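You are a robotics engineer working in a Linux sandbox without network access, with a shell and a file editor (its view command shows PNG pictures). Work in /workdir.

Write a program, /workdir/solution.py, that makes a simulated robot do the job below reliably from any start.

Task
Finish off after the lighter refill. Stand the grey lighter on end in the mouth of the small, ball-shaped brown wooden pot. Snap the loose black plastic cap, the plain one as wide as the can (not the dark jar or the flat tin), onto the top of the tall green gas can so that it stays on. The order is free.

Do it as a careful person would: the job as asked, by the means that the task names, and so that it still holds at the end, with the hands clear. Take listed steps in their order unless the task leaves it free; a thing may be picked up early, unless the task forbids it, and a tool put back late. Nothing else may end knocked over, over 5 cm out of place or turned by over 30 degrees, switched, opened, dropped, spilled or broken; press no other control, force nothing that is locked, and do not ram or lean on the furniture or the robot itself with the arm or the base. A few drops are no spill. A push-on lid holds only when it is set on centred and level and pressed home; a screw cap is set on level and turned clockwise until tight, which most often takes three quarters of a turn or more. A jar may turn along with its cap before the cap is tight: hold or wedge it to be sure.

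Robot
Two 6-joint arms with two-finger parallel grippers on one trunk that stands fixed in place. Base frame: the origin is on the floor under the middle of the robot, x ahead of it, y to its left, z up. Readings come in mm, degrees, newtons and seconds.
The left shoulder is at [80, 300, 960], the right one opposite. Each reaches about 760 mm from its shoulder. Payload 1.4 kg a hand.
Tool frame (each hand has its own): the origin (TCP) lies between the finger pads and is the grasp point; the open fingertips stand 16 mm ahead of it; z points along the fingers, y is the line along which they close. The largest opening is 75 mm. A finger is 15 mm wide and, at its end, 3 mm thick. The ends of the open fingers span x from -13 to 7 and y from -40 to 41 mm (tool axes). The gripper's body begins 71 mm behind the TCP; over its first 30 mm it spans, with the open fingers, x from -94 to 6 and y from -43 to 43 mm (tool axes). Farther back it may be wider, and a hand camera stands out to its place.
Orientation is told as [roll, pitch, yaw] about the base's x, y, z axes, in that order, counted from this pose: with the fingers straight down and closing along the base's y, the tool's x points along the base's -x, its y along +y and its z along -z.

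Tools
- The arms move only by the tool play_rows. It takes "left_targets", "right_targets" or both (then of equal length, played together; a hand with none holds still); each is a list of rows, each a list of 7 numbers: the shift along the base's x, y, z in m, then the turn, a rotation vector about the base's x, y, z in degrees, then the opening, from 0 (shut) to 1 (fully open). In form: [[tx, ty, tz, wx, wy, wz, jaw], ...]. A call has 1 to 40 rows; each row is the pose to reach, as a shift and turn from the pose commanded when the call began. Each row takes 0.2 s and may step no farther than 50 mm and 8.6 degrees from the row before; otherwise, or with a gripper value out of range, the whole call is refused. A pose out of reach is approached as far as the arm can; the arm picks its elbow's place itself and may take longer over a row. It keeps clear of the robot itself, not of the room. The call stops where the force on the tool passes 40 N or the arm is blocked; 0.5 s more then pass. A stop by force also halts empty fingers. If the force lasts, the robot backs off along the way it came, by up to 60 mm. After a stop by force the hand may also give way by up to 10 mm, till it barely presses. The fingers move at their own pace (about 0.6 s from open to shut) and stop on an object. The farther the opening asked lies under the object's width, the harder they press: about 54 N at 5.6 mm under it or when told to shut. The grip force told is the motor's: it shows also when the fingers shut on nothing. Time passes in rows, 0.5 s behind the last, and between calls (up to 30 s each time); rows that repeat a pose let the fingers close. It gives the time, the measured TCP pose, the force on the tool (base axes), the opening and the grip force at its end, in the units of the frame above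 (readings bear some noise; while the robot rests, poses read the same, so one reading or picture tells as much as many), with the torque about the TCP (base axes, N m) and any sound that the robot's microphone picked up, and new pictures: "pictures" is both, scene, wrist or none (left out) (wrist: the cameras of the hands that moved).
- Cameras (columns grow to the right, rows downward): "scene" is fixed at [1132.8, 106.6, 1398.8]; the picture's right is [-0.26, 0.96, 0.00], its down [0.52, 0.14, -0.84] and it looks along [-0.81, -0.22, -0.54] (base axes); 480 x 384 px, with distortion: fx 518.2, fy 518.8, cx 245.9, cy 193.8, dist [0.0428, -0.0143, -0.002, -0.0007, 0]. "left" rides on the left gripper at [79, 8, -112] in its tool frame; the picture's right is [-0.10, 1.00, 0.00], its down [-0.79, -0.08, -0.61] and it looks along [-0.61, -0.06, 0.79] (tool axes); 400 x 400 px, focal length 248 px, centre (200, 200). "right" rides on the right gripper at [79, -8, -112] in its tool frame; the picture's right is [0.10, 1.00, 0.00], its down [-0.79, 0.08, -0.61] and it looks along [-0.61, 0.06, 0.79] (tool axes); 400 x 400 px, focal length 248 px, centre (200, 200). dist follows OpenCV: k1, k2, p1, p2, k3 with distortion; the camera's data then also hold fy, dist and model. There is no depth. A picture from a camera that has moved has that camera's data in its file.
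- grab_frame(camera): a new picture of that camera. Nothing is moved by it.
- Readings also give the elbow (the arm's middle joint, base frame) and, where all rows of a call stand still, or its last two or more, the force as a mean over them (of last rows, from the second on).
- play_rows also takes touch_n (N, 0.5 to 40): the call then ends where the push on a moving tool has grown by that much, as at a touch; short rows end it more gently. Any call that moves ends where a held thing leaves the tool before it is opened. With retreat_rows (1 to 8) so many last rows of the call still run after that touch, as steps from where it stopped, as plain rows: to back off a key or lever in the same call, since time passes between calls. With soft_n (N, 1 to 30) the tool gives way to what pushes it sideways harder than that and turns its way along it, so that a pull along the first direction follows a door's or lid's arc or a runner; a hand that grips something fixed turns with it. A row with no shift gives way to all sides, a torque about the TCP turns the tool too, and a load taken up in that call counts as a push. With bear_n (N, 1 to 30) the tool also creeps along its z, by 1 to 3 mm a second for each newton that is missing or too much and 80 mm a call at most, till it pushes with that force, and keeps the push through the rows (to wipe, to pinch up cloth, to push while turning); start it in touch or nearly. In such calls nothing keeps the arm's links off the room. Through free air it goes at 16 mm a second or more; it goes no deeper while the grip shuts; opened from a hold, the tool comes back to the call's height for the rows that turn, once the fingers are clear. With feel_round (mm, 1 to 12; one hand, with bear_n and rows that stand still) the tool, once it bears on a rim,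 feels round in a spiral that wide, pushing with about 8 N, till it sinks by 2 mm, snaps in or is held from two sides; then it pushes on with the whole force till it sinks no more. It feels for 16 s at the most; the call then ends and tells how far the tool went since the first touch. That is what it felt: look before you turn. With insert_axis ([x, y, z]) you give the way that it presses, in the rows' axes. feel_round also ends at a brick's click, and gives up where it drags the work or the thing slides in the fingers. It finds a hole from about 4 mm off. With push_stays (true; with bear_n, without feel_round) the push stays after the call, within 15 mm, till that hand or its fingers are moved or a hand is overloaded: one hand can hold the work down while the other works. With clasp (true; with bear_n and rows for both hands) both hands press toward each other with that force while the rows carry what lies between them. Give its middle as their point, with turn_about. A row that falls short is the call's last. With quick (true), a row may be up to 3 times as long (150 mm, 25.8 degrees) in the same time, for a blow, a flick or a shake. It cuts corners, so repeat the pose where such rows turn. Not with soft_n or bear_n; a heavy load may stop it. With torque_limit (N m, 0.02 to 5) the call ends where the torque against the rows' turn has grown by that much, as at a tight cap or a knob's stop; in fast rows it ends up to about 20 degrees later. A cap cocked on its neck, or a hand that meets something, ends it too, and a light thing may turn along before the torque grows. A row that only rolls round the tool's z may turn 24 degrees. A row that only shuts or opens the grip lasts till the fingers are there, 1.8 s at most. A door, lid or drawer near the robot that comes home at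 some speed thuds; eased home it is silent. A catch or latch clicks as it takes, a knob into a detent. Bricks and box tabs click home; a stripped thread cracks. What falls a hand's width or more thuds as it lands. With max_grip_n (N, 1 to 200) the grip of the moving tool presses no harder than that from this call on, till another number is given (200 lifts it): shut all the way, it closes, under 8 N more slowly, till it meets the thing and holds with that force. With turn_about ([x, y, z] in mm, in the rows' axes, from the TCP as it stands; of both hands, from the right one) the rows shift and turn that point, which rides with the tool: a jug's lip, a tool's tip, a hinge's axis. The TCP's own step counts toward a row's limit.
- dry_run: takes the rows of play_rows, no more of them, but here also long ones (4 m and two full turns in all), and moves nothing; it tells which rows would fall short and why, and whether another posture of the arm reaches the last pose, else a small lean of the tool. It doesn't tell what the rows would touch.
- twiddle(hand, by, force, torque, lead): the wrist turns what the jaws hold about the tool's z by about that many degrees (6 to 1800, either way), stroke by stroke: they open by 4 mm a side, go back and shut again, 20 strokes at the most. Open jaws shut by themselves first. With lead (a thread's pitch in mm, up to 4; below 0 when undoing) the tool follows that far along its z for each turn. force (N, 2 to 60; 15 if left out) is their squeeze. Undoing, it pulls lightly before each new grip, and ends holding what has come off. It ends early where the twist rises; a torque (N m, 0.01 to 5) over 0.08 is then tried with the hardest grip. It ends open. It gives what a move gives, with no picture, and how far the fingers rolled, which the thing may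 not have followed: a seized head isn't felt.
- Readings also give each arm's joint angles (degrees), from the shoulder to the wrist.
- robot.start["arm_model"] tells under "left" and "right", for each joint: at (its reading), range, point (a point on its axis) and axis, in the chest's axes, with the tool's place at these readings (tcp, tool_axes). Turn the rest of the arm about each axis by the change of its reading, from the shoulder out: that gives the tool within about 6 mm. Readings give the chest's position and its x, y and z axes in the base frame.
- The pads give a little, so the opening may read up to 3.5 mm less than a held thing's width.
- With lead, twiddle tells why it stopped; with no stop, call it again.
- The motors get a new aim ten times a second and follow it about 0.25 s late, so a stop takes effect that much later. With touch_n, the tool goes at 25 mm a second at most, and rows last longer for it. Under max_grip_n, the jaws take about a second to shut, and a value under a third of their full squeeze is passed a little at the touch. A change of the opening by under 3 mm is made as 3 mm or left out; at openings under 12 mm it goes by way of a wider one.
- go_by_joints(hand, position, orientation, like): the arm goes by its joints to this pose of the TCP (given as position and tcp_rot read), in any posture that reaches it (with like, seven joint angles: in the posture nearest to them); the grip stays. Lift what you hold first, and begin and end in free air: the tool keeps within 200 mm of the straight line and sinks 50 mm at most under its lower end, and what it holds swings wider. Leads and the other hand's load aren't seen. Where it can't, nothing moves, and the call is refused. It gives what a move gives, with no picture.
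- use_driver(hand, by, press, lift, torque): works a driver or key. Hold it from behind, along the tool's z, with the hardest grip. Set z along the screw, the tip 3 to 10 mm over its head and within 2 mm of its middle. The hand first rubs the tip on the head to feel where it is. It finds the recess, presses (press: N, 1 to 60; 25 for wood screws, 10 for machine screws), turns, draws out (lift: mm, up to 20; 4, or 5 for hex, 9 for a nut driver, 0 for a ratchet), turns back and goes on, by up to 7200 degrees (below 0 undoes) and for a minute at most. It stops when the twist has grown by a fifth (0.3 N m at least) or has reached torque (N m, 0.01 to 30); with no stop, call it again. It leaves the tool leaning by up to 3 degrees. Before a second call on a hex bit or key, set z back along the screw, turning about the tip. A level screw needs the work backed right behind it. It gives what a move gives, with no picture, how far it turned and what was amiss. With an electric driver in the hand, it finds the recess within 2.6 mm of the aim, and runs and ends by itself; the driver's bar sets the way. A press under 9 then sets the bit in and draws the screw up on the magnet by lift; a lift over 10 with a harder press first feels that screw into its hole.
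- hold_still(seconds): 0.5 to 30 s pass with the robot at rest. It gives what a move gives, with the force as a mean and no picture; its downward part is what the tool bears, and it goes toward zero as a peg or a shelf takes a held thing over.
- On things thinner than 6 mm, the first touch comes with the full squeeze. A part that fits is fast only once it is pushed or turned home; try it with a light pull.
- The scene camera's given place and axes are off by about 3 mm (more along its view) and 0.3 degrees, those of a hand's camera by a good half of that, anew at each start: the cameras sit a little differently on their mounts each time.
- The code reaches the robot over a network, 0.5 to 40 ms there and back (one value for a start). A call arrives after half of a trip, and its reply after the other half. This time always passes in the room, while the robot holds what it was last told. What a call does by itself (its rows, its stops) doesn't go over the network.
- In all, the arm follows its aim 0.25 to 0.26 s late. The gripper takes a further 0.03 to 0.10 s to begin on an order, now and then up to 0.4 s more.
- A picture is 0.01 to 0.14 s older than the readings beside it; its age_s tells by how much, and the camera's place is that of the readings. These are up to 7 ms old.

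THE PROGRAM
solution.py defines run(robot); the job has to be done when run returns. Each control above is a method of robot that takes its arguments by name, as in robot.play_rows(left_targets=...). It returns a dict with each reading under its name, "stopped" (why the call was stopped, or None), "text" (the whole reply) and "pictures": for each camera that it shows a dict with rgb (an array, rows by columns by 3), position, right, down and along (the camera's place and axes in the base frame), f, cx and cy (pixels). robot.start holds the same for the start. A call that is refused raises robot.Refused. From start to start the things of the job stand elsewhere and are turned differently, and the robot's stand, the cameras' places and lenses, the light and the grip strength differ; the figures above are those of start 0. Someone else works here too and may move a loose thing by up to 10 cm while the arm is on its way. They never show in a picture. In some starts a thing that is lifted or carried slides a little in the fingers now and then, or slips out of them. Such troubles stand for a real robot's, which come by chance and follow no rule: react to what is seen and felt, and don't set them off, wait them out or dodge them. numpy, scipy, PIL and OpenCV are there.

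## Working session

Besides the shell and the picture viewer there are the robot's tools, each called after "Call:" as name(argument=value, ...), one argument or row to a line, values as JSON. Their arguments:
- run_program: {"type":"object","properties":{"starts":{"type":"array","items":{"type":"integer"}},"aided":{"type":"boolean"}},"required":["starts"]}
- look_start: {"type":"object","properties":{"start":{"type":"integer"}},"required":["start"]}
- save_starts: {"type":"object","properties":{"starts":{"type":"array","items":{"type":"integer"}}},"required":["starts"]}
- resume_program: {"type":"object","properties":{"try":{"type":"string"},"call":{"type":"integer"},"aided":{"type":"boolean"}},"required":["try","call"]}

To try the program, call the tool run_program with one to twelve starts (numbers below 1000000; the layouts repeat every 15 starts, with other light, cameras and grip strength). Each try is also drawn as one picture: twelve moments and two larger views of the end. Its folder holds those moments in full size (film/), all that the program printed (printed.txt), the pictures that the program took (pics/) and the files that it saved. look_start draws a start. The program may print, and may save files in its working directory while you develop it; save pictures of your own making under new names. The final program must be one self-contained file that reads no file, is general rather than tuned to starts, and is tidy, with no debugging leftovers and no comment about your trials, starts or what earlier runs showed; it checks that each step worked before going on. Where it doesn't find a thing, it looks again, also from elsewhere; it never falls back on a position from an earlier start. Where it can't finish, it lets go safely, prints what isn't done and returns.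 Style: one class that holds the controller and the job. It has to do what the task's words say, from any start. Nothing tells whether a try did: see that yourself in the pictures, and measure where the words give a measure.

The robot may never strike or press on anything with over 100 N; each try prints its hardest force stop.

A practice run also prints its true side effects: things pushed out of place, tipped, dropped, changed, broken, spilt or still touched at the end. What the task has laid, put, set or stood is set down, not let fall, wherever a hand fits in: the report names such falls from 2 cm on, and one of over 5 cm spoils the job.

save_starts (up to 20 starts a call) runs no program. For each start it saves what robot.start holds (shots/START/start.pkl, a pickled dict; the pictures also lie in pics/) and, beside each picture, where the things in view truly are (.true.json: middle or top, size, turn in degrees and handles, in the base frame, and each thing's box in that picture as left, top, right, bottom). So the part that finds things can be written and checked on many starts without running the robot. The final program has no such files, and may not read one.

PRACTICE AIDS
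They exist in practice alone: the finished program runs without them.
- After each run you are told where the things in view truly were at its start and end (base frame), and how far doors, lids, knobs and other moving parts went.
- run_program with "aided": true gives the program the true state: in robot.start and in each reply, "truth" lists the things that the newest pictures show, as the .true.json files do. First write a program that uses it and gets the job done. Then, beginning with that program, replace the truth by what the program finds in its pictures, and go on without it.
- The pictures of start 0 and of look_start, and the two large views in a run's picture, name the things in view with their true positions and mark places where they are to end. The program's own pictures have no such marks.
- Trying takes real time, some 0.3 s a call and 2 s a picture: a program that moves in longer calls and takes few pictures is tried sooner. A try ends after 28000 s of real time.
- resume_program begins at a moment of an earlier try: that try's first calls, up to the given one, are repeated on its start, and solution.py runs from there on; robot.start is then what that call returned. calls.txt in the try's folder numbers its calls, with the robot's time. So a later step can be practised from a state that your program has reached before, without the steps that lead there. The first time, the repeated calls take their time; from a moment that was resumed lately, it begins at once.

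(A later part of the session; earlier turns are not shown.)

View /workdir/runs/064_start137732/film.png

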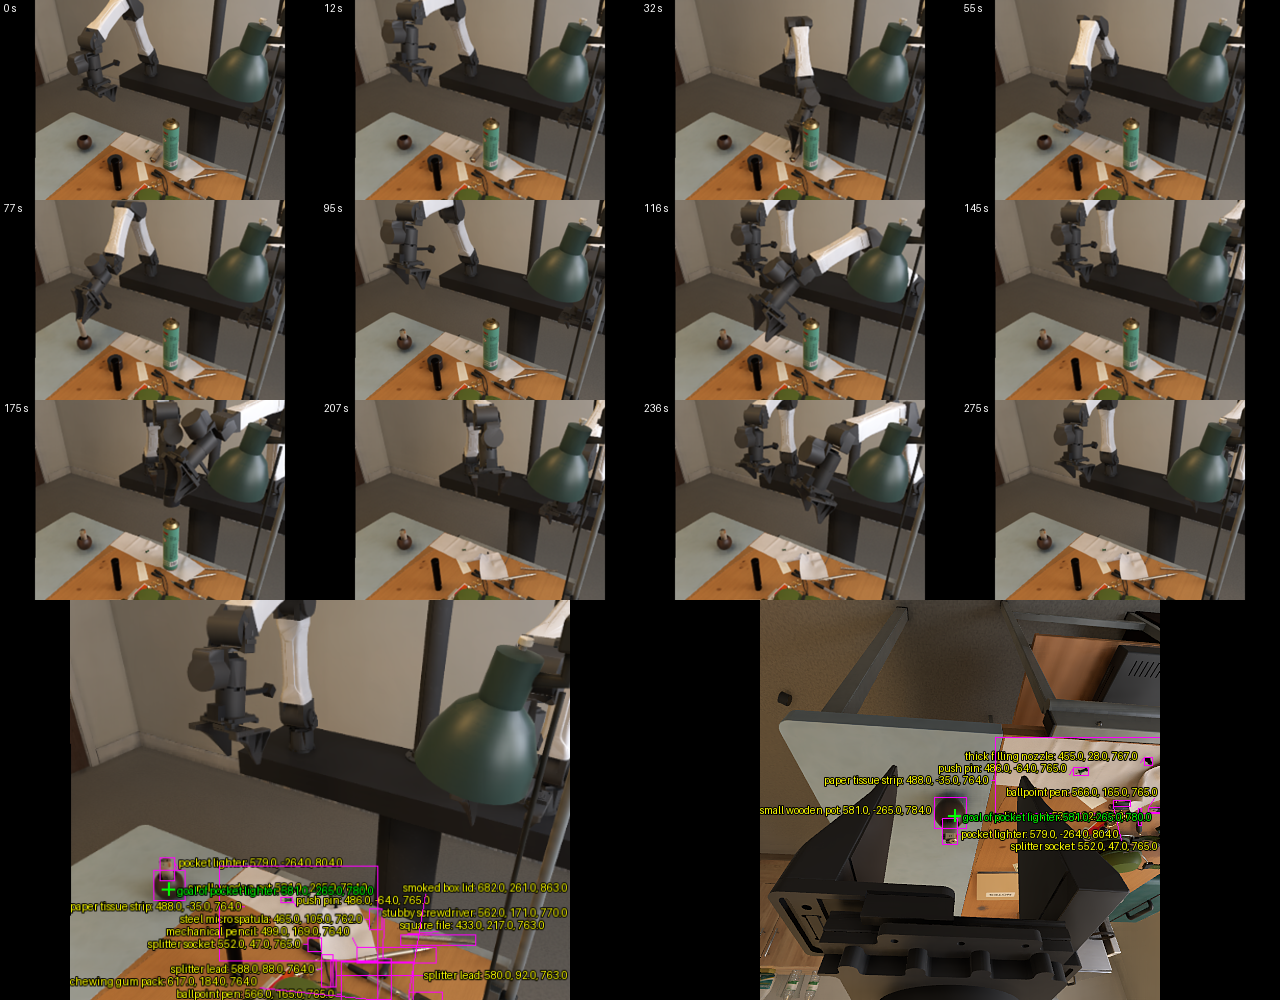

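```bash
cd /workdir; ls; ls runs/064_start137732 runs/064_start137732/pics | head -150; wc -l src/*
```

```text
__pycache__
dev
keep
mk.sh
pics
runs
shots
solution.py
src
start0
v
runs/064_start137732:
calls.txt
film
film.png
pics
printed.txt
solution.py

runs/064_start137732/pics:
000_left.json
000_left.png
000_right.json
000_right.png
000_scene.json
000_scene.png
001_scene.json
001_scene.png
004_right.json
004_right.png
007_right.json
007_right.png
011_right.json
011_right.png
013_right.json
013_right.png
016_right.json
016_right.png
018_right.json
018_right.png
020_right.json
020_right.png
022_right.json
022_right.png
025_right.json
025_right.png
028_right.json
028_right.png
031_right.json
031_right.png
036_right.json
036_right.png
040_right.json
040_right.png
042_right.json
042_right.png
044_right.json
044_right.png
047_right.json
047_right.png
049_right.json
049_right.png
052_right.json
052_right.png
056_right.json
056_right.png
059_right.json
059_right.png
061_right.json
061_right.png
063_right.json
063_right.png
071_right.json
071_right.png
072_scene.json
072_scene.png
074_right.json
074_right.png
078_left.json
078_left.png
082_left.json
082_left.png
084_left.json
084_left.png
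086_left.json
086_left.png
089_left.json
089_left.png
091_left.json
091_left.png
094_left.json
094_left.png
098_left.json
098_left.png
100_left.json
100_left.png
104_right.json
104_right.png
107_left.json
107_left.png
109_left.json
109_left.png
112_right.json
112_right.png
115_left.json
115_left.png
117_left.json
117_left.png
119_left.json
119_left.png
130_right.json
130_right.png
133_left.json
133_left.png
134_scene.json
134_scene.png
137_right.json
137_right.png
140_right.json
140_right.png
142_right.json
142_right.png
144_right.json
144_right.png
146_right.json
146_right.png
149_right.json
149_right.png
151_right.json
151_right.png
152_scene.json
152_scene.png
155_left.json
155_left.png
158_left.json
158_left.png
163_right.json
163_right.png
   22 src/1_head.py
  396 src/2_vision.py
  116 src/3_arm.py
  836 src/4_job.py
 1370 total
```

```bash
cd /workdir; cat src/4_job*
```

```text
THINGS = ('can', 'cap', 'pot', 'lighter', 'torch')
SLOTS = {'left': slice(0, 12), 'right': slice(12, 24), 'scene': slice(24, 30),
         **{name: slice(30 + 3 * i, 33 + 3 * i) for i, name in enumerate(THINGS)}}
JOINT_ERROR, TCP_ERROR = spread(1.5, 4.5, 5.5, 5.5, 3.0, 2.5), 9.0
LOCAL_ERROR = spread(0.7, 0.7, 0.7, 3.0, 3.0, 3.0)
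UNKNOWN_PLACE = spread(15.0, 60.0, 60.0)
TRACK_MERIT = {'can': 0.45, 'cap': 0.45, 'pot': 0.5, 'lighter': 0.5, 'torch': 0.55}
SEARCH_MERIT = {'can': 0.55, 'cap': 0.8, 'pot': 0.62, 'lighter': 0.5, 'torch': 0.65}
JUDGES = {'lighter': lighter_likeness, 'pot': pot_likeness, 'cap': cap_likeness, 'torch': torch_likeness}
BULK = {'can': (27, CAP_SEAT + CAP_HEIGHT), 'cap': (27, CAP_HEIGHT), 'pot': (28, POT_HEIGHT),
        'lighter': (13, LIGHTER_LENGTH), 'torch': (12, TORCH_LENGTH)}  # radius and length
GRIP_FORCE = {'can': 50, 'cap': 8, 'lighter': 20}
GRIP_WIDTH = {'can': (45, 58), 'cap': (38, 58), 'lighter': (18, 28)}
OPENING = {'cap': 75, 'lighter': 38}
LAST_OPENING = {'cap': 75, 'lighter': 28}  # low fingers that close from afar would gather up paper under the thing
STANDING_WAYS = [(51.5, 0, pitch, lean) for lean in (0, 5, -5) for pitch in (-22, -24, -20)]
CARRYING_WAYS = list(itertools.product([37], (0, 180), (52, 48, 42, 30, 15, 0), (0, 5, -5, 9, -9)))
TAPS = [(0, 6, 8), (0, 9, 10), (0, 12, 11), (6, 15, 0), (7, 18, 0), (9, 22, 0)]  # first push, main push, pull
SURVEY = [np.array([x, y, TABLE]) for x in (520.0, 660.0) for y in (-300.0, -110.0, 80.0)]


class Job:
    """The controller and the job. A RuntimeError means that a step has to be tried again."""

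    def __init__(self, robot):
        self.robot, self.reading = robot, robot.start
        self.arms = {hand: make_arm(robot.start, hand) for hand in HANDS}
        self.state = np.zeros(30 + 3 * len(THINGS))
        self.covariance = np.eye(len(self.state))
        self.covariance[SLOTS['scene'], SLOTS['scene']] = spread(0.25, 0.25, 0.25, 3.5, 3.5, 3.5)
        for hand, arm in self.arms.items():
            levers = forward(arm, arm.home)[1][3:] / TCP_ERROR
            joint_error = np.linalg.inv(np.linalg.inv(JOINT_ERROR) + levers.T @ levers)
            self.covariance[SLOTS[hand], SLOTS[hand]] = block_diag(joint_error, LOCAL_ERROR)
            arm.lag, arm.jaw, arm.sighted = np.zeros(6), 1.0, False
            arm.load = arm.grip = arm.seat = arm.origin = None
            arm.mount, arm.mount_match = (np.eye(3), np.zeros(3)), 0.5
        self.places, self.hints, self.view = {}, {}, None
        self.elusive = {'lighter'}  # sought with a hand's camera first
        self.random = np.random.default_rng(0)
        self.potted = self.capped = self.snapped = False  # the first two only until a look shows otherwise
        self.spots = []
        self.taps = 0

    # Where the hands are

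    def joints(self, hand):
        return np.array(self.reading[hand + '_joint angles'])[JOINTS]

    def opening(self, hand):
        return self.reading[hand + '_grip_width']

    def read_pose(self, hand):
        axes = Rotation.from_euler('xyz', self.reading[hand + '_tcp_rot'], degrees=True).as_matrix() @ DOWNWARD
        return axes, np.array(self.reading[hand + '_position'], float)

    def error_map(self, hand, joints):
        """From a hand's slot of the state (joint offsets, then a local rest) to its twist off the readings."""
        return np.c_[forward(self.arms[hand], joints)[1], np.eye(6)]

    def tool(self, hand):
        """The best estimate of the true tool pose."""
        return nudge(self.read_pose(hand), self.error_map(hand, self.joints(hand)) @ self.state[SLOTS[hand]])

    def fade(self, hand, kept):
        """Keep only a share of what is known about that part of a hand's error which changes with posture."""
        local = slice(SLOTS[hand].start + 6, SLOTS[hand].stop)
        self.state[local] *= kept
        self.covariance[local] *= kept
        self.covariance[:, local] *= kept
        self.covariance[local, local] += (1.02 - kept ** 2) * LOCAL_ERROR

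    def offset(self, hand, joints):
        """The twist from the arm model's tool pose at some joint readings to the true one."""
        misfit = twist_between(forward(self.arms[hand], self.joints(hand))[0], self.read_pose(hand))
        return misfit + self.error_map(hand, joints) @ self.state[SLOTS[hand]]

    def solve(self, hand, pose, joints=None, margin=1.5):
        """The joint readings that give a true tool pose, or None if it is out of reach."""
        arm = self.arms[hand]
        if joints is None:
            joints = inverse(arm, pose, np.r_[self.bearing(hand, pose[1]), arm.home[1:]])[0]
        joints, miss = inverse(arm, nudge(pose, -self.offset(hand, joints)), joints, margin)
        return joints if miss < 1.5 else None

    def bearing(self, hand, point):
        return heading(point - self.arms[hand].points[0])

    def in_reach(self, point):
        return any(np.hypot(*(point[:2] - arm.points[0][:2])) < REACH for arm in self.arms.values())

    # Moving

    def rows(self, hand, path, pace):
        """The rows for a path of joint angles, each led by the play that friction takes up, and the last aim."""
        arm, before = self.arms[hand], self.joints(hand)
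        poses, lag = [forward(arm, before + arm.lag)[0]], arm.lag
        for joints in path:
            lag, before = np.clip(lag + 12 * (joints - before), -PLAY, PLAY), joints
            poses += between(poses[-1], forward(arm, joints + lag)[0], 48 * pace, 8.4 * pace)
        twists = np.array([twist_between(poses[0], pose) for pose in poses[1:] + poses[-1:]])
        return np.c_[twists[:, 3:] / 1000, twists[:, :3], np.full(len(twists), arm.jaw)].tolist(), before + lag

    def drive(self, paths, **options):
        """Play a path of joint angles for each hand that is to move."""
        starts, aims = {hand: self.joints(hand) for hand in paths}, {}
        for hand, path in paths.items():
            options[hand + '_targets'], aims[hand] = self.rows(hand, path, 3 if options.get('quick') else 1)
        self.reading = self.robot.play_rows(**options)
        self.snapped |= 'snap' in str(self.reading.get('heard'))
        stopped = self.reading['stopped']
        for hand, aim in aims.items():
            short = np.zeros(6) if stopped else aim - self.joints(hand)
            self.arms[hand].lag = short if abs(short).max() > 3 else np.clip(short, -PLAY, PLAY)
            self.fade(hand, np.exp(-np.linalg.norm(self.joints(hand) - starts[hand]) / 60))
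        if stopped:
            self.reading = self.robot.hold_still(seconds=1.5)
        for hand in paths:
            if self.arms[hand].load and self.opening(hand) < GRIP_WIDTH[self.arms[hand].load][0] - 6:
                raise RuntimeError(f'the {self.unload(hand)} slipped out of the fingers')
        if stopped:
            raise RuntimeError(f'an arm was stopped: {stopped}')

    def follow(self, hand, path):
        for first in range(0, len(path), 30):
            self.drive({hand: path[first:first + 30]})

    def move(self, hand, goal, mm=22):
        """Go straight to a pose in steps of mm. The soft joints keep in step with each other only at a slow pace."""
        path = [self.joints(hand)]
        for pose in between(self.tool(hand), goal, mm, 5):
            joints = self.solve(hand, pose, path[-1])
            path += [] if joints is None else [joints]
        if joints is None:
            raise RuntimeError(f'the {hand} arm cannot reach')
        self.follow(hand, sweep(path, mm / 22))

    def aside(self, hand, joints, shift):
        """Joint readings for the tool shifted from where these have it; it may tilt to get there."""
        arm = self.arms[hand]
        return inverse(arm, nudge(forward(arm, joints)[0], np.r_[0, 0, 0, shift]), joints, 1.5, 0.7)[0]

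    def withdraw(self, hand, back, up):
        here = self.tool(hand)
        shifts = np.linspace(0, shifted(here, back, up)[1] - here[1], int(np.hypot(back, up) / 11) + 2)[1:]
        self.follow(hand, [self.aside(hand, self.joints(hand), shift) for shift in shifts])

    def set_jaw(self, hand, width, force=200):
        if self.arms[hand].jaw != width / 75:
            self.arms[hand].jaw = width / 75
            self.drive({hand: [self.joints(hand)] * 2}, max_grip_n=force)

    def room(self, hand, joints, opening, ignore=()):
        """The least clearance of the arm and its load from the table, the lamp, the other hand and the things."""
        arm, balls = self.arms[hand], hand_balls(hand, opening)
        if arm.load:
            radius, length = BULK[arm.load]
            balls = np.r_[balls, [(*on_axis(arm.grip, z), radius) for z in np.linspace(radius, length - radius, 5)]]
        pose, _, points = forward(arm, joints)
        pose = nudge(pose, self.offset(hand, joints))
        balls[:, :3] = balls[:, :3] @ pose[0].T + pose[1]
        heights = balls[:, 2] - balls[:, 3] - TABLE
        least = heights[balls[:, 3] == CAMERA_RADIUS].min() + 4 if 'table' in ignore else heights.min() + 4
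        balls = np.r_[balls, np.c_[np.linspace(*points[2:4], 8), np.full(8, 42)]]
        least = min(least, (np.hypot(*np.maximum(LAMP - balls[:, :2], 0).T) - balls[:, 3]).min())
        if 'other hand' not in ignore:
            least = min(least, clearance(balls, on_axis(self.read_pose(other(hand)), -90), 95, 2000))
        for name, place in self.places.items():
            if name not in ignore:
                radius, length = BULK[name]
                if name == 'pot' and self.potted and not self.holder('lighter'):
                    length = POT_FLOOR + LIGHTER_LENGTH
                upright = abs(place[0][2, 2]) > 0.7
                for z in (length / 2,) if upright else np.linspace(10, length - 10, 3):
                    middle = on_axis(place, z)
                    top = middle[2] + (length / 2 if upright else min(radius, place[1][2] - TABLE))
                    least = min(least, clearance(balls, middle, radius, top))
        return least

    def feasible(self, hand, poses, opening, ignore=(), margin=4):
        """The least clearance over some poses, or minus infinity if one is out of easy reach."""
        least = np.inf
        for pose in poses:
            joints = self.solve(hand, pose, margin=margin)
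            if joints is None:
                return -np.inf
            least = min(least, self.room(hand, joints, opening, (*ignore, 'table', 'other hand')))
        return least

    def travel(self, hand, goal, height=TABLE + 120, ignore=()):
        """Rise to a height or as much above it as the known things need, swing across and come down at a pose."""
        ends, opening = [self.joints(hand), self.solve(hand, goal)], self.opening(hand)
        if ends[1] is None:
            raise RuntimeError(f'the {hand} arm cannot reach')
        enough = min(25, *(self.room(hand, joints, opening, ignore) - 2 for joints in ends))
        points, best = (self.tool(hand)[1], goal[1]), (-np.inf, None)
        height = height if 'can' in self.places else max(height, TABLE + 280)
        for inward, level in itertools.product((0, 70, 140), np.arange(height, max(TABLE + 320, height + 1), 45)):
            vias = [self.aside(hand, joints, max(level - point[2], 0) * UP - inward * along(self.bearing(hand, point)))
                    for joints, point in zip(ends, points)]
            path = sweep([ends[0], *vias, ends[1]])
            room = min(self.room(hand, joints, opening, ignore) for joints in path)
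            best = max(best, (room, path), key=lambda way: way[0])
            if best[0] >= enough:
                break
        if best[0] < min(enough, 5):
            raise RuntimeError(f'the {hand} arm finds no free way')
        self.follow(hand, best[1])

    def settle(self, hand, aim, check, point, tolerances):
        """Bring a point of the tool to where aim() has it, within tolerances ahead, sideways and in height.

        The big joints stick and slip by a millimetre or two, so the wrist alone makes the last steps.
        """
        for attempt in range(9):
            check()
            goal, here = aim(), self.tool(hand)
            scale = turn([0, 0, 90 - heading(goal[0][:, 1])]) / np.array(tolerances)[:, None]
            miss = scale @ (goal[0] @ point + goal[1] - here[0] @ point - here[1])
            askew = np.linalg.norm(turn_between(here[0], goal[0])) > 4
            if np.linalg.norm(miss) < 1 + 0.13 * attempt and not askew:
                return
            wrist = forward(self.arms[hand], self.joints(hand))[1][:, 3:5]
            effect = scale @ (wrist[3:] + np.radians(np.cross(wrist[:3].T, here[0] @ point)).T)
            step = np.linalg.lstsq(effect, miss, rcond=None)[0]
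            if askew or abs(step).max() > 2 or np.linalg.norm(miss - effect @ step) > 0.8 + 0.13 * attempt:
                self.move(hand, goal, mm=8)
            else:
                step = np.sign(step) * np.maximum(abs(step) - 0.1, 0)
                self.drive({hand: [self.joints(hand) + np.r_[0, 0, 0, step, 0]]})
        raise RuntimeError(f'the {hand} hand does not settle')

    # Looking

    def look(self, camera):
        picture = self.robot.grab_frame(camera=camera)['pictures'][camera]
        if camera == 'scene':
            view = make_view(picture)
            view.told = view.camera
            return view
        arm, view = self.arms[camera], make_view(picture, camera, self.opening(camera))
        told = compose(invert(self.read_pose(camera)), view.camera)
        if self.opening(camera) > 73 and arm.mount_match < 0.9:
            fit = measure_mount(picture, told, self.opening(camera))
            if fit.match > arm.mount_match:
                arm.mount, arm.mount_match = invert(fit.pose), fit.match
        view.in_tool = compose(arm.mount, told)
        if arm.load:
            self.check_grip(view)
        return view

    def check_grip(self, view):
        """Measure how the load sits in the fingers, then keep it out of the search for other things."""
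        arm = self.arms[view.hand]
        view.camera = view.in_tool
        if arm.load == 'cap':
            squeeze = min((self.opening(view.hand) + 1.5) / 54, 1)
            oval = rings(*CAP_PROFILE) * [1.4 - 0.4 * squeeze, squeeze, 1]
            view.shapes['cap'] = [contour(oval, 'dark inside', bleed=0.45)]
        axes, foot = compose(self.tool(view.hand), arm.grip)
        if arm.load == 'cap' or axes[2, 2] < 0.7 or foot[2] > TABLE + POT_HEIGHT:
            steady = SimpleNamespace(pose=arm.seat, covariance=spread(0.3, 0.3, 0.3, 0.4, 0.4, 0.4))
            loose = SimpleNamespace(pose=arm.seat, covariance=spread(2, 5, 2, 5, 1, 5))
            fit = locate(view, arm.load, [arm.seat], 4, lambda pose: steady)
            slid = locate(view, arm.load, self.scatter(loose, 8, 2), 12, lambda pose: loose)
            end_on = arm.load == 'lighter' and arm.grip[0][2, 2] > 0
            if slid.merit > max(0.5, fit.merit + (0.4 if end_on else 0.15)):
                fit, arm.seat = slid, slid.pose
< truncated lines 270-515 >
...lf.feasible(
            hand, [pinch(can + z * UP, self.bearing(hand, can), pitch) for z in heights], opening, ('can',), 3) > 0]

    def fetch_cap(self):
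        self.find('can')
        try:
            self.find('cap')
        except RuntimeError:
            self.capped = True  # it may be on the can after all
            raise
        can, cap, plans = self.places['can'][1], self.places['cap'][1], []
        for hand in HANDS:
            reaches = self.pitches_over_can(hand, range(32, 56, 4), (CAP_SEAT + 12, CAP_SEAT + 45), 75)
            for pitch in (40, 44, 48, 52):
                if pitch in reaches:
                    for swing in (0, -15, 15, -30, 30):
                        yaw = self.bearing(hand, cap) + swing
                        grasp = self.cap_grasp(yaw, pitch)
                        room = self.feasible(hand, [grasp, shifted(grasp, 25, 60)], 75, ('cap',), 3)
                        spare = min(pitch - reaches[0], 8) + 3 * (hand == 'left')
                        plans.append((min(room, 15) + spare - 0.05 * (abs(swing) + pitch), hand, yaw, pitch))
        merit, hand, yaw, pitch = max(plans, default=(-np.inf,) * 4)
        if merit < 0:
            raise RuntimeError('the cap is out of reach')
        self.prepare(hand, (can + cap) / 2)
        self.take(hand, 'cap', lambda: self.cap_grasp(yaw, pitch), [(35, 75), (10, 40), (0, 0)], (3, 3, 3))

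    def prepare(self, hand, point):
        """Get the other arm out of the way, and have this one's error measured before it comes near a point."""
        self.park(other(hand))
        if not self.arms[hand].sighted:
            self.overlook(hand, point)

    def seat_cap(self, hand):
        self.find('can')

        def over(height):
            can = self.places['can'][1]
            return self.holding_at(hand, can + height * UP, self.bearing(hand, can))

        def check():
            self.watch(hand, 'can')

        goal, self.capped, self.snapped = over(CAN_TOP + 22), True, False
        self.travel(hand, goal, goal[1][2])
        check()
        self.move(hand, over(CAN_TOP + 6), mm=10)
        check()
        for height, tolerances in ((CAP_SEAT + 16, (2.5, 2, 4)), (CAP_SEAT + 7, (1.5, 1.2, 3))):
            self.move(hand, over(height), mm=6)
            self.settle(hand, lambda: over(height), check, self.arms[hand].grip[1], tolerances)
        self.move(hand, over(CAP_SEAT - 1), mm=4)
        self.look(hand)
        self.release(hand, 75, 55, 25)
        self.check_cap(hand)

    def check_cap(self, hand):
        """See that the cap sits on the can, level and centred."""
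        self.watch(hand, 'can')
        self.assume('cap', standing(self.places['can'][1], CAP_SEAT), 1.0)
        self.capped = shoulder_hidden(self.view, self.places['can']) and self.match(self.view, 'cap').merit > 0.3
        del self.places['cap']
        if not self.capped:
            raise RuntimeError('the cap is not on the can')

    def can_grasp(self, hand, back=0.0):
        can = self.places['can'][1]
        axes = attitude(self.bearing(hand, can), 76)
        return shifted((axes, can + 97 * UP - axes @ PAD / 2), back, 0.1 * back)

    @contextlib.contextmanager
    def holding_can(self, hand):
        """Grip the can from the side where it stands, and draw the hand back again afterwards."""
        outside = self.can_grasp(hand, 110)
        self.set_jaw(hand, 75)
        self.travel(hand, outside, ignore=['other hand'])
        try:
            for back in (55, 0):
                self.watch(hand, 'can')
                outside = self.can_grasp(hand, 110)
                self.move(hand, self.can_grasp(hand, back), mm=12)
            self.settle(hand, lambda: self.can_grasp(hand), lambda: self.watch(hand, 'can'), PAD, (3, 2, 6))
            self.set_jaw(hand, 0, GRIP_FORCE['can'])
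            if not GRIP_WIDTH['can'][0] < self.opening(hand) < GRIP_WIDTH['can'][1]:
                raise RuntimeError('the fingers missed the can')
            yield
        finally:
            self.set_jaw(hand, 75)
            self.move(hand, outside, mm=12)

    def tap(self, hand):
        """One short push on the cap, which the other hand meets by lifting the can if it is able to.

        That keeps the push off the paper under the can, which would ruck up and shift what lies on it.
        """
        helper, joints = other(hand), self.joints(hand)
        grasps = [self.can_grasp(helper, back) for back in (0, 110)]
        able = self.arms[helper].sighted and self.feasible(helper, grasps, 75, ('can',)) > 10
        taps = [(first, push, pull) for first, push, pull in TAPS if able or not pull]
        first, push, pull = taps[min(self.taps, len(taps) - 1)]
        self.taps += 1
        paths = {hand: [bent(self.arms[hand], joints, TIP, -force) for force in (0, first, push, 0)]
                 + [self.aside(hand, joints, 12 * UP)] * 6}
        with self.holding_can(helper) if pull else contextlib.nullcontext():
            if pull:
                paths[helper] = [bent(self.arms[helper], self.joints(helper), PAD, force)
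                                 for force in (1.2, 1.2, pull, *np.linspace(4.5, 0, 7))]
            with contextlib.suppress(RuntimeError):  # a stop only cuts the push short
                self.drive(paths, quick=True)
        self.covariance[SLOTS['can'], SLOTS['can']] += spread(2, 6, 6)  # the can may have come down elsewhere

    def press_cap(self):
        """Bring the shut fingertips over the middle of the seated cap, tap it, and listen for the snap."""
        self.find('can')
        can, top = self.places['can'][1], CAP_SEAT + CAP_HEIGHT
        plans = [(pitch, hand) for hand in HANDS
                 for pitch in self.pitches_over_can(hand, range(16, 62, 3), (top + 1, top + 26), 0)]
        if not plans:
            raise RuntimeError('the can is out of reach')
        pitch, hand = min(plans)
        axes = attitude(self.bearing(hand, can), pitch)

        def over(height):
            return axes, self.places['can'][1] + (top + height) * UP - axes @ TIP

        self.prepare(hand, can)
        self.travel(hand, shifted(over(25), 30), TABLE + 240)
        self.set_jaw(hand, 75)
        self.check_cap(hand)
        if not self.snapped:
            self.set_jaw(hand, 0)
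            self.move(hand, over(24), mm=12)
            self.watch(hand, 'can')
            self.move(hand, over(14), mm=6)
            self.settle(hand, lambda: over(14), lambda: self.watch(hand, 'can'), TIP, (2.5, 2, 2.5))
            self.tap(hand)
            self.move(hand, shifted(over(25), 30), mm=10)
            self.set_jaw(hand, 75)
            self.check_cap(hand)
        self.park(hand)
        if not self.snapped:
            raise RuntimeError('the cap does not snap')

    def advance_cap(self):
        if self.holder('cap'):
            self.seat_cap(self.holder('cap'))
        elif self.capped:
            self.press_cap()
        else:
            self.fetch_cap()
        return self.capped and self.snapped

    # The lighter

    def lighter_grasp(self, pose, distance, flip, pitch, lean):
        point = on_axis(pose, distance) - (4.3 - 0.27 * abs(lean)) * UP
        return pinch(point, heading(pose[0][:, 2]) + flip, pitch, lean)

    def lighter_ways(self, hand, place, ways, margin=2.5):
        """Those ways to take the lighter that are free and in reach, the best first."""
        rated = []
        for way in ways:
            grasp = self.lighter_grasp(place, *way)
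            room = self.feasible(hand, [grasp, shifted(grasp, up=50)], OPENING['lighter'], ('lighter',), margin)
            if room > 3:
                rated.append((min(room, 11) - 0.7 * abs(way[3]) + 0.02 * abs(way[2]), way))
        return [way for _, way in sorted(rated, reverse=True)]

    def plan_lighter(self):
        """A hand and a way to take the lighter for standing it up, or else for laying it down better."""
        for way in self.lighter_ways('right', self.places['lighter'], STANDING_WAYS):
            return 'right', way
        self.seek_spots()
        place = self.places['lighter']
        for hand in HANDS[::-1]:
            for way in self.lighter_ways(hand, place, CARRYING_WAYS):
                if self.choose_spot(hand, compose(invert(self.lighter_grasp(place, *way)), place), 4):
                    return hand, way
        raise RuntimeError('the lighter is out of reach')

    def fetch_lighter(self):
        self.find('lighter')
        hand, way = self.plan_lighter()
        self.prepare(hand, self.places['lighter'][1])

        def grasp():
            return self.lighter_grasp(self.places['lighter'], *way)

        from_behind = way[2] > 20 and self.solve(hand, shifted(grasp(), 25, 65)) is not None
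        self.take(hand, 'lighter', grasp, [(25, 65) if from_behind else (0, 50), (0, 25), (0, 5)], (4, 2, 1))

    def seek_spots(self):
        """Find bare places where the lighter can lie across the right arm's reach and be taken for standing it up."""
        self.overlook('right', np.array([520.0, -270.0, TABLE]), ['pot'])
        self.aim_camera(self.view)
        xs, ys = np.arange(400.0, 620, 2), np.arange(-480.0, -40, 2)
        bare, options = bare_table(self.view, xs, ys), []
        for i, j, swing in itertools.product(range(10, 80, 5), range(20, len(ys) - 20, 10), (86, 93, 79, -86, -93)):
            middle = np.array([xs[i], ys[j], TABLE])
            yaw = self.bearing('right', middle) + swing
            ends = np.round([i, j] + np.outer([-17, 0, 17], along(yaw)[:2])).astype(int)
            border = bare[tuple(ends.T)].min()
            if border > 20:
                cost = 0.4 * xs[i] + 0.03 * abs(ys[j] + 260) - min(border, 42)
                cost += 0.5 * abs(abs(swing) - 86) + 5 * (swing < 0)
                options.append((cost, lying(middle - 40 * along(yaw), yaw, LIGHTER_HALF)))
        options.sort(key=lambda option: option[0])
        good = (spot for _, spot in options if self.feasible('right', [
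            shifted(self.lighter_grasp(spot, *STANDING_WAYS[0]), up=up) for up in (0, 50)], 45, ('lighter',), 3) > 15)
        self.spots = list(itertools.islice(good, 40))

    def choose_spot(self, hand, grip, margin, tilt=0):
        """The best bare place at which this grip can lay the lighter down, one end first by tilt, or None."""
        for axes, foot in self.spots:
            spot = axes @ turn([0, tilt, 0]), foot + max(LIGHTER_BODY * np.sin(np.radians(tilt)), 0) * UP
            poses = [shifted(compose(spot, invert(grip)), up=up) for up in (0, 35)]
            if self.feasible(hand, poses, 45, ('lighter',), margin) > 8:
                return spot
        return None

    def lay_lighter(self, hand):
        for margin, tilt in ((4, 0), (2, 0), (2, 4), (2, -4), (2, 8), (2, -8), (2, 13), (2, -13)):
            spot = self.choose_spot(hand, self.arms[hand].grip, margin, tilt)
            if spot:
                self.set_down(hand, spot)
                self.assume('lighter', lying(spot[1], heading(spot[0][:, 2]), LIGHTER_HALF), 5)
                return self.watch(hand, 'lighter')
        raise RuntimeError('there is no room to turn the lighter')

    def stand_lighter(self, hand):
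        self.find('pot')
        arm, pot = self.arms[hand], self.places['pot'][1]
        plans = []
        for swing in (0, 15, -15, 30, -30, 45, -45):
            yaw = self.bearing(hand, pot) + swing
            poses = [shifted(self.holding_at(hand, pot + z * UP, yaw), back)
                     for z, back in ((POT_FLOOR + 2, 0), (65, 0), (65, 50))]
            plans.append((min(self.feasible(hand, poses, 40, ('pot',), 3), 18) - 0.05 * abs(swing), yaw))
        room, yaw = max(plans)
        if room < 0:
            raise RuntimeError('the pot is out of reach')

        def over(height, back=0.0):
            return shifted(self.holding_at(hand, self.places['pot'][1] + height * UP, yaw), back)

        goal, self.potted = over(POT_HEIGHT + 12, 55), True
        self.travel(hand, goal, goal[1][2] - 40)
        self.watch(hand, 'pot')
        for height in (POT_HEIGHT + 9, POT_FLOOR + 17):
            self.move(hand, over(height), mm=10)
            self.settle(hand, lambda: over(height), lambda: self.watch(hand, 'pot'), arm.grip[1], (2, 1.5, 5))
        self.move(hand, over(POT_FLOOR + 1), mm=5)
        self.release(hand, 55, 65, 20)

    def check_lighter(self):
        """See from above that the lighter fills the pot's dark mouth."""
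        self.find('pot')
        self.overlook('right', self.places['pot'][1])
        self.potted = mouth_light(self.view, self.places['pot']) > 0.65
        if not self.potted:
            raise RuntimeError('the lighter is not in the pot')

    def advance_lighter(self):
        hand = self.holder('lighter')
        if hand and self.arms[hand].grip[0][2, 2] < -0.2:
            self.stand_lighter(hand)
        elif hand:
            self.lay_lighter(hand)
        elif self.potted:
            self.check_lighter()
            return True
        else:
            self.fetch_lighter()
        return False

    # The whole job

    def let_go(self, hand):
        """Put the load back where it was taken from, or else straight down."""
        arm = self.arms[hand]
        with contextlib.suppress(RuntimeError, self.robot.Refused):
            if arm.load:
                self.set_down(hand, arm.origin)
        with contextlib.suppress(RuntimeError, self.robot.Refused):
            if arm.load:
                axes, foot = compose(self.tool(hand), arm.grip)
                self.withdraw(hand, 0, TABLE - (SHAPES[arm.load][0].points @ axes.T + foot)[:, 2].min())
        with contextlib.suppress(RuntimeError, self.robot.Refused):
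            if arm.load:
                self.release(hand, 75)

    def persist(self, advance):
        """Advance a part of the job step by step. After three setbacks, put down what is held and begin afresh."""
        for _ in range(3):
            setbacks = 0
            for _ in range(12):
                try:
                    if advance():
                        return True
                except (RuntimeError, self.robot.Refused) as trouble:
                    print(f'Setback: {trouble}.')
                    setbacks += 1
                    if setbacks == 3:
                        break
            for hand in HANDS:
                self.let_go(hand)
        return False

    def run(self):
        self.observe('scene', ['can', 'pot', 'cap', 'torch'])
        potted = self.persist(self.advance_lighter)
        if not self.persist(self.advance_cap):
            print('Not done: the cap is not snapped onto the can.')
        if not potted and not self.persist(self.advance_lighter):  # the loose cap may have been in the way
            print('Not done: the lighter does not stand in the pot.')
        for hand in HANDS:
            with contextlib.suppress(RuntimeError, self.robot.Refused):
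                self.park(hand)


def run(robot):
    Job(robot).run()
```

```bash
cd /workdir; sed -n 268,518p src/4_job.py
```

```text
            if slid.merit > max(0.5, fit.merit + (0.4 if end_on else 0.15)):
                fit, arm.seat = slid, slid.pose
            if fit.merit > 0.45:
                arm.grip = fit.pose
        blank_out(view, arm.load, arm.grip)

    def scatter(self, prior, count, scale=1):
        draws = self.random.multivariate_normal(np.zeros(6), prior.covariance, count)
        return [prior.pose] + [nudge(prior.pose, scale * twist) for twist in draws]

    def aim_camera(self, view):
        if view.hand:
            view.camera = compose(self.tool(view.hand), view.in_tool)
        else:
            view.camera = nudge(view.told, self.state[SLOTS['scene']])

    def expectation(self, view, name, pose, anew=False):
        """How far off a thing at the pose may appear, given all that is uncertain about it and the camera."""
        link, covariance = np.zeros((6, len(self.state))), self.covariance.copy()
        link[2:5, SLOTS[name]] = np.eye(3)
        if anew:
            covariance[SLOTS[name]] = covariance[:, SLOTS[name]] = 0
            covariance[SLOTS[name], SLOTS[name]] = UNKNOWN_PLACE
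        pivot = self.tool(view.hand)[1] if view.hand else view.camera[1]
        lever = -np.eye(6)
        lever[3:, :3] = np.radians(np.cross(pose[1] - pivot, np.eye(3))).T
        own = self.error_map(view.hand, self.joints(view.hand)) if view.hand else np.eye(6)
        link[:, SLOTS[view.hand or 'scene']] = lever @ own
        tilt = 1.2 if name == 'lighter' or pose[1][2] > TABLE + 100 else 0.4
        noise = spread(tilt, tilt, 1, 0.5, 0.5, 0.5)
        sight = pose[1] - view.camera[1]
        noise[3:, 3:] += np.outer(sight, sight) * (3e-5 * np.linalg.norm(sight) + 0.003) ** 2
        return SimpleNamespace(pose=pose, link=link, state=covariance, covariance=link @ covariance @ link.T + noise)

    def learn(self, name, fit):
        """Condition the hands' errors and the things' places on a fit."""
        prior = fit.prior
        gain = prior.state @ prior.link.T @ np.linalg.inv(prior.covariance)
        self.covariance = prior.state - gain @ (prior.covariance - fit.covariance) @ gain.T
        self.covariance = (self.covariance + self.covariance.T) / 2
        change = gain @ fit.twist
        self.state[:30] += change[:30]
        for hand, arm in self.arms.items():
            arm.limits = np.clip(arm.range, *(EASY_RANGE - self.state[SLOTS[hand]][:6]))
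        self.places[name] = prior.pose
        for thing, pose in self.places.items():
            self.places[thing] = nudge(pose, np.r_[0, 0, change[SLOTS[thing]], 0])

    def match(self, view, name):
        """The best fit of a thing around its known place."""
        self.aim_camera(view)
        prior = self.expectation(view, name, self.places[name])
        doubt = np.sqrt(prior.covariance.diagonal()[3:].max())
        return locate(view, name, self.scatter(prior, 24 if doubt > 8 else 3), 2.5 * doubt + 4, lambda pose: prior)

    def track(self, view, name):
        """Confirm a thing at its known place."""
        fit = self.match(view, name)
        if fit.merit > TRACK_MERIT[name] and fit.surprise < 5:
            self.learn(name, fit)
            return True
        return False

    def search(self, view, name, near=None, reach=130):
        """Look for a thing all over the table, or within reach of a point."""
        self.aim_camera(view)
        spots = np.stack(np.meshgrid(*(np.arange(low + 20, high, 45) for low, high in TABLE_AREA.T)), 2).reshape(-1, 2)
        spots = spots[[name == 'torch' or self.in_reach(spot) for spot in spots]]
        if near is not None:
            spots = spots[np.hypot(*(spots - near[:2]).T) < reach + 30]
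        if name == 'lighter':
            spots = spots[np.linalg.norm(np.c_[spots, np.full(len(spots), TABLE)] - view.camera[1], axis=1) < 500]
            guesses = [lying(spot, yaw, LIGHTER_HALF) for spot in spots for yaw in range(0, 360, 10)]
        else:
            guesses = [standing(spot) for spot in spots]
        if view.hand and name != 'lighter':
            priors, guesses = [self.expectation(view, name, guess) for guess in guesses], []
            tilt_and_height = np.array([1, 1, 0, 0, 0, 1])
            for prior in priors:
                prior.covariance *= np.outer(tilt_and_height, tilt_and_height)
                guesses += self.scatter(prior, 4)

        def expect(pose):
            rest = lying(pose[1], heading(pose[0][:, 2]), LIGHTER_HALF) if name == 'lighter' else standing(pose[1])
            return self.expectation(view, name, rest, anew=True)

        fit = locate(view, name, guesses, 28, expect, JUDGES.get(name))
        if fit.merit < SEARCH_MERIT[name] or name != 'torch' and not self.in_reach(fit.pose[1]):
            return False
        rivals = {thing for thing, pose in self.places.items() if np.hypot(*(fit.pose[1] - pose[1])[:2]) < 30} - {name}
        if rivals == {'torch'} and self.match(view, 'torch').merit < TRACK_MERIT['torch']:
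            self.forget('torch')
        elif rivals:
            return False
        self.learn(name, fit)
        if name == 'torch':  # a plain rod's outline can slip along itself
            self.assume(name, self.places[name], 18)
        return True

    def observe(self, camera, wanted=()):
        """Take a picture, confirm the known things in it and seek the wanted ones. Returns those seen."""
        view = self.view = self.look(camera)
        if self.capped and not self.holder('cap'):
            bare = self.match(view, 'can').merit if 'can' in self.places else 0
            view.shapes['can'] = CAPPED_CAN
            if bare and bare > self.match(view, 'can').merit + 0.1:
                view.shapes['can'] = SHAPES['can']
        known = [name for name in THINGS if name in self.places]
        if view.hand and not self.arms[camera].sighted:
            known.sort(key=lambda name: -self.match(view, name).merit)
        seen = [name for name in known if self.track(view, name)]
        for name in THINGS:
            near = self.places[name][1] if name in self.places else None
            missed = name == 'can' and name in known and name not in seen and self.match(view, name).shown > 0.4
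            if (missed or name in wanted and name not in seen) and self.search(view, name, near):
                seen.append(name)
        if view.hand and seen:
            self.arms[camera].sighted = True
        return seen

    def watch(self, hand, name):
        """Look at a thing that the hand is about to work on; it has to be where it was, at least once it is at rest."""
        before = self.places[name]
        for wanted in ((), (name,)):
            seen = name in self.observe(hand, wanted)
            if seen and np.linalg.norm(self.places[name][1] - before[1]) < 20:
                return
            if not wanted:
                self.reading = self.robot.hold_still(seconds=2)
                self.fade(hand, 0.5)
                self.assume(name, before, 8)
        if not seen:
            self.forget(name)
            self.elusive.add(name)
        raise RuntimeError(f'the {name} is not where it was')

    def forget(self, name):
        self.hints[name] = self.places.pop(name)[1]

    def overlook(self, hand, point, wanted=()):
        """Look down on a point of the table from high up, as steeply as the arm can. Returns what is seen."""
        for pitch in range(6, 52, 3):
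            axes = attitude(self.bearing(hand, point), pitch)
            lens, sight = axes @ LENS, axes @ SIGHT
            pose = axes, np.r_[point[:2], TABLE] + sight * (235 + lens[2]) / sight[2] - lens
            if self.feasible(hand, [pose], 75) > 40:
                self.park(other(hand))
                self.travel(hand, pose, TABLE + 170)
                self.set_jaw(hand, 75)
                return self.observe(hand, wanted)
        return []

    def find(self, name):
        """Make sure that a thing's place is known, looking from one place after another."""
        if name in self.places or name not in self.elusive and name in self.observe('scene', [name]):
            return
        hint = self.hints.get(name, self.places['can'][1] - [0, 50, 0] if 'can' in self.places else SURVEY[1])
        hand = 'left' if self.arms['right'].load else 'right'
        for point in [hint] + sorted(SURVEY, key=lambda point: np.linalg.norm((point - hint)[:2])):
            if name in self.overlook(hand, point, {name, 'can', 'torch'} - set(self.places)):
                return
        if name not in self.observe('scene', [name]):
            raise RuntimeError(f'the {name} is not to be seen')

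    def park(self, hand):
        point, side = self.tool(hand)[1], 1 if hand == 'left' else -1
        if point[0] > 420 or point[1] * side < 230 or point[2] < TABLE + 100:
            self.travel(hand, (attitude(0, 8), np.array([340.0, 260 * side, TABLE + 200])), TABLE + 170)

    # Grasping

    def take(self, hand, name, grasp, standoffs, tolerances):
        """Come at a thing by steps, correcting by sight, then grip it and lift it a little."""
        arm = self.arms[hand]
        self.set_jaw(hand, OPENING[name])
        self.travel(hand, shifted(grasp(), *standoffs[0]))
        self.watch(hand, name)
        for standoff in standoffs[1:]:
            if self.feasible(hand, [grasp()], OPENING[name], (name,), 1.5) < 0:
                raise RuntimeError(f'the way to the {name} is blocked')
            self.move(hand, shifted(grasp(), *standoff), mm=15)
            if any(standoff):
                self.watch(hand, name)
        self.set_jaw(hand, LAST_OPENING[name])
        self.settle(hand, grasp, lambda: self.watch(hand, name), PAD, tolerances)
        axes, foot = self.places[name]
        axes = turn([0, 0, heading(grasp()[0][:, 1]) - 90]) if name == 'cap' else axes
        self.set_jaw(hand, 0, GRIP_FORCE[name])
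        grip = compose(invert(self.tool(hand)), (axes, foot))
        if not GRIP_WIDTH[name][0] < self.opening(hand) < GRIP_WIDTH[name][1]:
            self.forget(name)
            self.set_jaw(hand, OPENING[name])
            self.withdraw(hand, 0, 50)
            raise RuntimeError(f'the fingers missed the {name}')
        arm.load, arm.origin = name, (axes, foot)
        arm.grip = arm.seat = grip[0], grip[1] - [0, on_axis(grip, BULK[name][1] / 2)[1], 0]
        self.forget(name)
        self.withdraw(hand, 0, 30)
        self.look(hand)

    def unload(self, hand):
        name, self.arms[hand].load = self.arms[hand].load, None
        self.hints[name] = self.tool(hand)[1]
        return name

    def release(self, hand, width, back=0.0, up=50.0):
        """Open the fingers and take them away. What they held is taken to stay where it is."""
        self.unload(hand)
        self.set_jaw(hand, width)
        self.withdraw(hand, back, up)

    def set_down(self, hand, spot):
        arm, name = self.arms[hand], self.arms[hand].load

        def over(height):
            return shifted(compose(spot, invert(arm.grip)), up=height)

        self.travel(hand, over(35), TABLE + 70)
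        self.observe(hand)
        self.move(hand, over(-2.5), mm=6)
        self.release(hand, min(OPENING[name] + 6, 75), 15, 55)

    def assume(self, name, pose, doubt):
        self.places[name] = pose
        self.covariance[SLOTS[name]] = self.covariance[:, SLOTS[name]] = 0
        self.covariance[SLOTS[name], SLOTS[name]] = spread(doubt, doubt, doubt)

    def holder(self, name):
        return next((hand for hand in HANDS if self.arms[hand].load == name), None)

    def holding_at(self, hand, point, yaw):
        """The tool pose at the given heading that has its load upright with its foot at the point."""
        axes, foot = self.arms[hand].grip
        axis = axes[:, 2]
        pitch = np.degrees(np.arctan2(-axis[0], -axis[2]))
        lean = np.degrees(np.arcsin(axis[1]))
        tool = attitude(yaw, pitch, lean)
        return tool, point - tool @ foot

    # The cap

    def cap_grasp(self, yaw, pitch):
        return pinch(self.places['cap'][1] + 12 * UP, yaw, pitch)

    def pitches_over_can(self, hand, pitches, heights, opening):
        """Those pitches at which the fingertips reach all these heights on the can's axis."""
        can = self.places['can'][1]
        return [pitch for pitch in pitches if self.feasible(
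            hand, [pinch(can + z * UP, self.bearing(hand, can), pitch) for z in heights], opening, ('can',), 3) > 0]

    def fetch_cap(self):
```

```bash
cd /workdir; cat runs/064_start137732/printed.txt; sed -n 70,150p runs/064_start137732/calls.txt | cut -c1-220; cat dev/sh.py
```

```text
Setback: the can is not where it was.
Setback: the can is not where it was.
Setback: the can is not where it was.
Setback: the cap is not on the can.
Setback: the cap is not to be seen.
Setback: the can is not where it was.
Setback: an arm was stopped: stopped in row 16 (left hand): the arm was blocked (forearm on something outside); the commanded pose is now the measured one.
Setback: an arm was stopped: stopped in row 7 (left hand): the arm was blocked (forearm on something outside); the commanded pose is now the measured one.
Setback: an arm was stopped: stopped in row 8 (left hand): the arm was blocked (forearm on something outside); the commanded pose is now the measured one.
Not done: the cap is not snapped onto the can.
70 121.5 s play_rows
71 121.6 s grab_frame
72 122.6 s play_rows
73 122.7 s grab_frame
74 124.3 s play_rows
75 124.4 s grab_frame
76 127.2 s play_rows
77 128.6 s play_rows
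78 128.6 s grab_frame
79 135.5 s play_rows
80 136.5 s play_rows
81 136.5 s grab_frame
82 139.4 s hold_still
83 139.4 s grab_frame
84 145.0 s play_rows
85 151.2 s play_rows
86 151.2 s grab_frame
87 156.4 s play_rows
88 156.4 s grab_frame
89 159.3 s hold_still
90 159.3 s grab_frame
91 160.8 s play_rows
92 164.4 s play_rows
93 164.4 s grab_frame
94 165.8 s play_rows
95 165.9 s grab_frame
96 168.8 s hold_still
97 168.8 s grab_frame
98 170.4 s play_rows
99 170.4 s grab_frame
100 171.6 s play_rows
101 173.9 s play_rows
102 174.9 s play_rows
103 175.6 s play_rows
104 176.9 s play_rows
105 177.6 s play_rows
106 182.4 s play_rows
107 186.2 s play_rows
108 186.3 s grab_frame
109 191.3 s play_rows
110 195.9 s play_rows
111 195.9 s grab_frame
112 196.3 s grab_frame
113 200.4 s play_rows
114 204.5 s play_rows
115 204.6 s grab_frame
116 206.8 s play_rows
117 206.8 s grab_frame
118 209.7 s play_rows
119 209.7 s grab_frame
120 212.8 s play_rows
121 212.8 s grab_frame
122 216.3 s play_rows
123 216.3 s grab_frame
124 220.8 s play_rows
125 220.8 s grab_frame
126 223.6 s play_rows
127 223.7 s grab_frame
128 224.0 s grab_frame
129 229.1 s play_rows
130 233.2 s play_rows
131 233.2 s grab_frame
132 236.3 s hold_still
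133 236.3 s grab_frame
134 243.9 s play_rows
135 244.8 s play_rows
136 251.6 s play_rows
137 251.7 s grab_frame
138 256.9 s play_rows
139 260.6 s play_rows
140 262.6 s hold_still
141 264.7 s play_rows
142 266.8 s hold_still
143 269.0 s play_rows
144 271.0 s hold_still
145 274.6 s play_rows
"""sh.py rundir cols scale [first last | list] : overlay sheet -> v/a.png"""
import sys,pickle,glob,cv2,numpy as np
d=glob.glob('/workdir/runs/'+sys.argv[1])[0]; cols=int(sys.argv[2]); sc=float(sys.argv[3])
S=pickle.load(open(d+'/shots.pkl','rb'))
a=sys.argv[4:]
if a and '-' in a[0]:
    lo,hi=map(int,a[0].split('-')); S=[s for s in S if lo<=s[0]<=hi]
elif a: S=[s for s in S if s[0] in map(int,a)]
ims=[]
for n,cam,rgb,ov in S:
    if rgb is None: continue
    im=np.zeros((400,480 if any(s[1]=='scene' for s in S) else 400,3),np.uint8); im[:rgb.shape[0],:rgb.shape[1]]=rgb[:,:,::-1]
    if not any(s[1]=='scene' for s in S): im=im[:290]
    im=cv2.resize(im,None,fx=sc,fy=sc,interpolation=cv2.INTER_CUBIC)
    for name,ok,merit,parts in ov:
        col=(0,255,0) if ok else (0,0,255)
        for p in parts:
            for x,y in ((p[::2]+.5)*sc-.5):
                if abs(x)<5000 and abs(y)<5000: cv2.circle(im,(int(round(x)),int(round(y))),0,col,1)
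        if parts and (ok or merit>.2):
            x,y=np.clip(parts[0].mean(0)*sc,10,im.shape[1]-60); cv2.putText(im,f'{name[:3]}{merit:.2f}',(int(x),int(y)),0,.38,col)
    cv2.putText(im,f'{n} {cam}',(3,13),0,.45,(0,255,255)); ims.append(im)
while len(ims)%cols: ims.append(ims[0]*0)
cv2.imwrite('/workdir/v/a.png',np.vstack([np.hstack(ims[i:i+cols]) for i in range(0,len(ims),cols)]))
```

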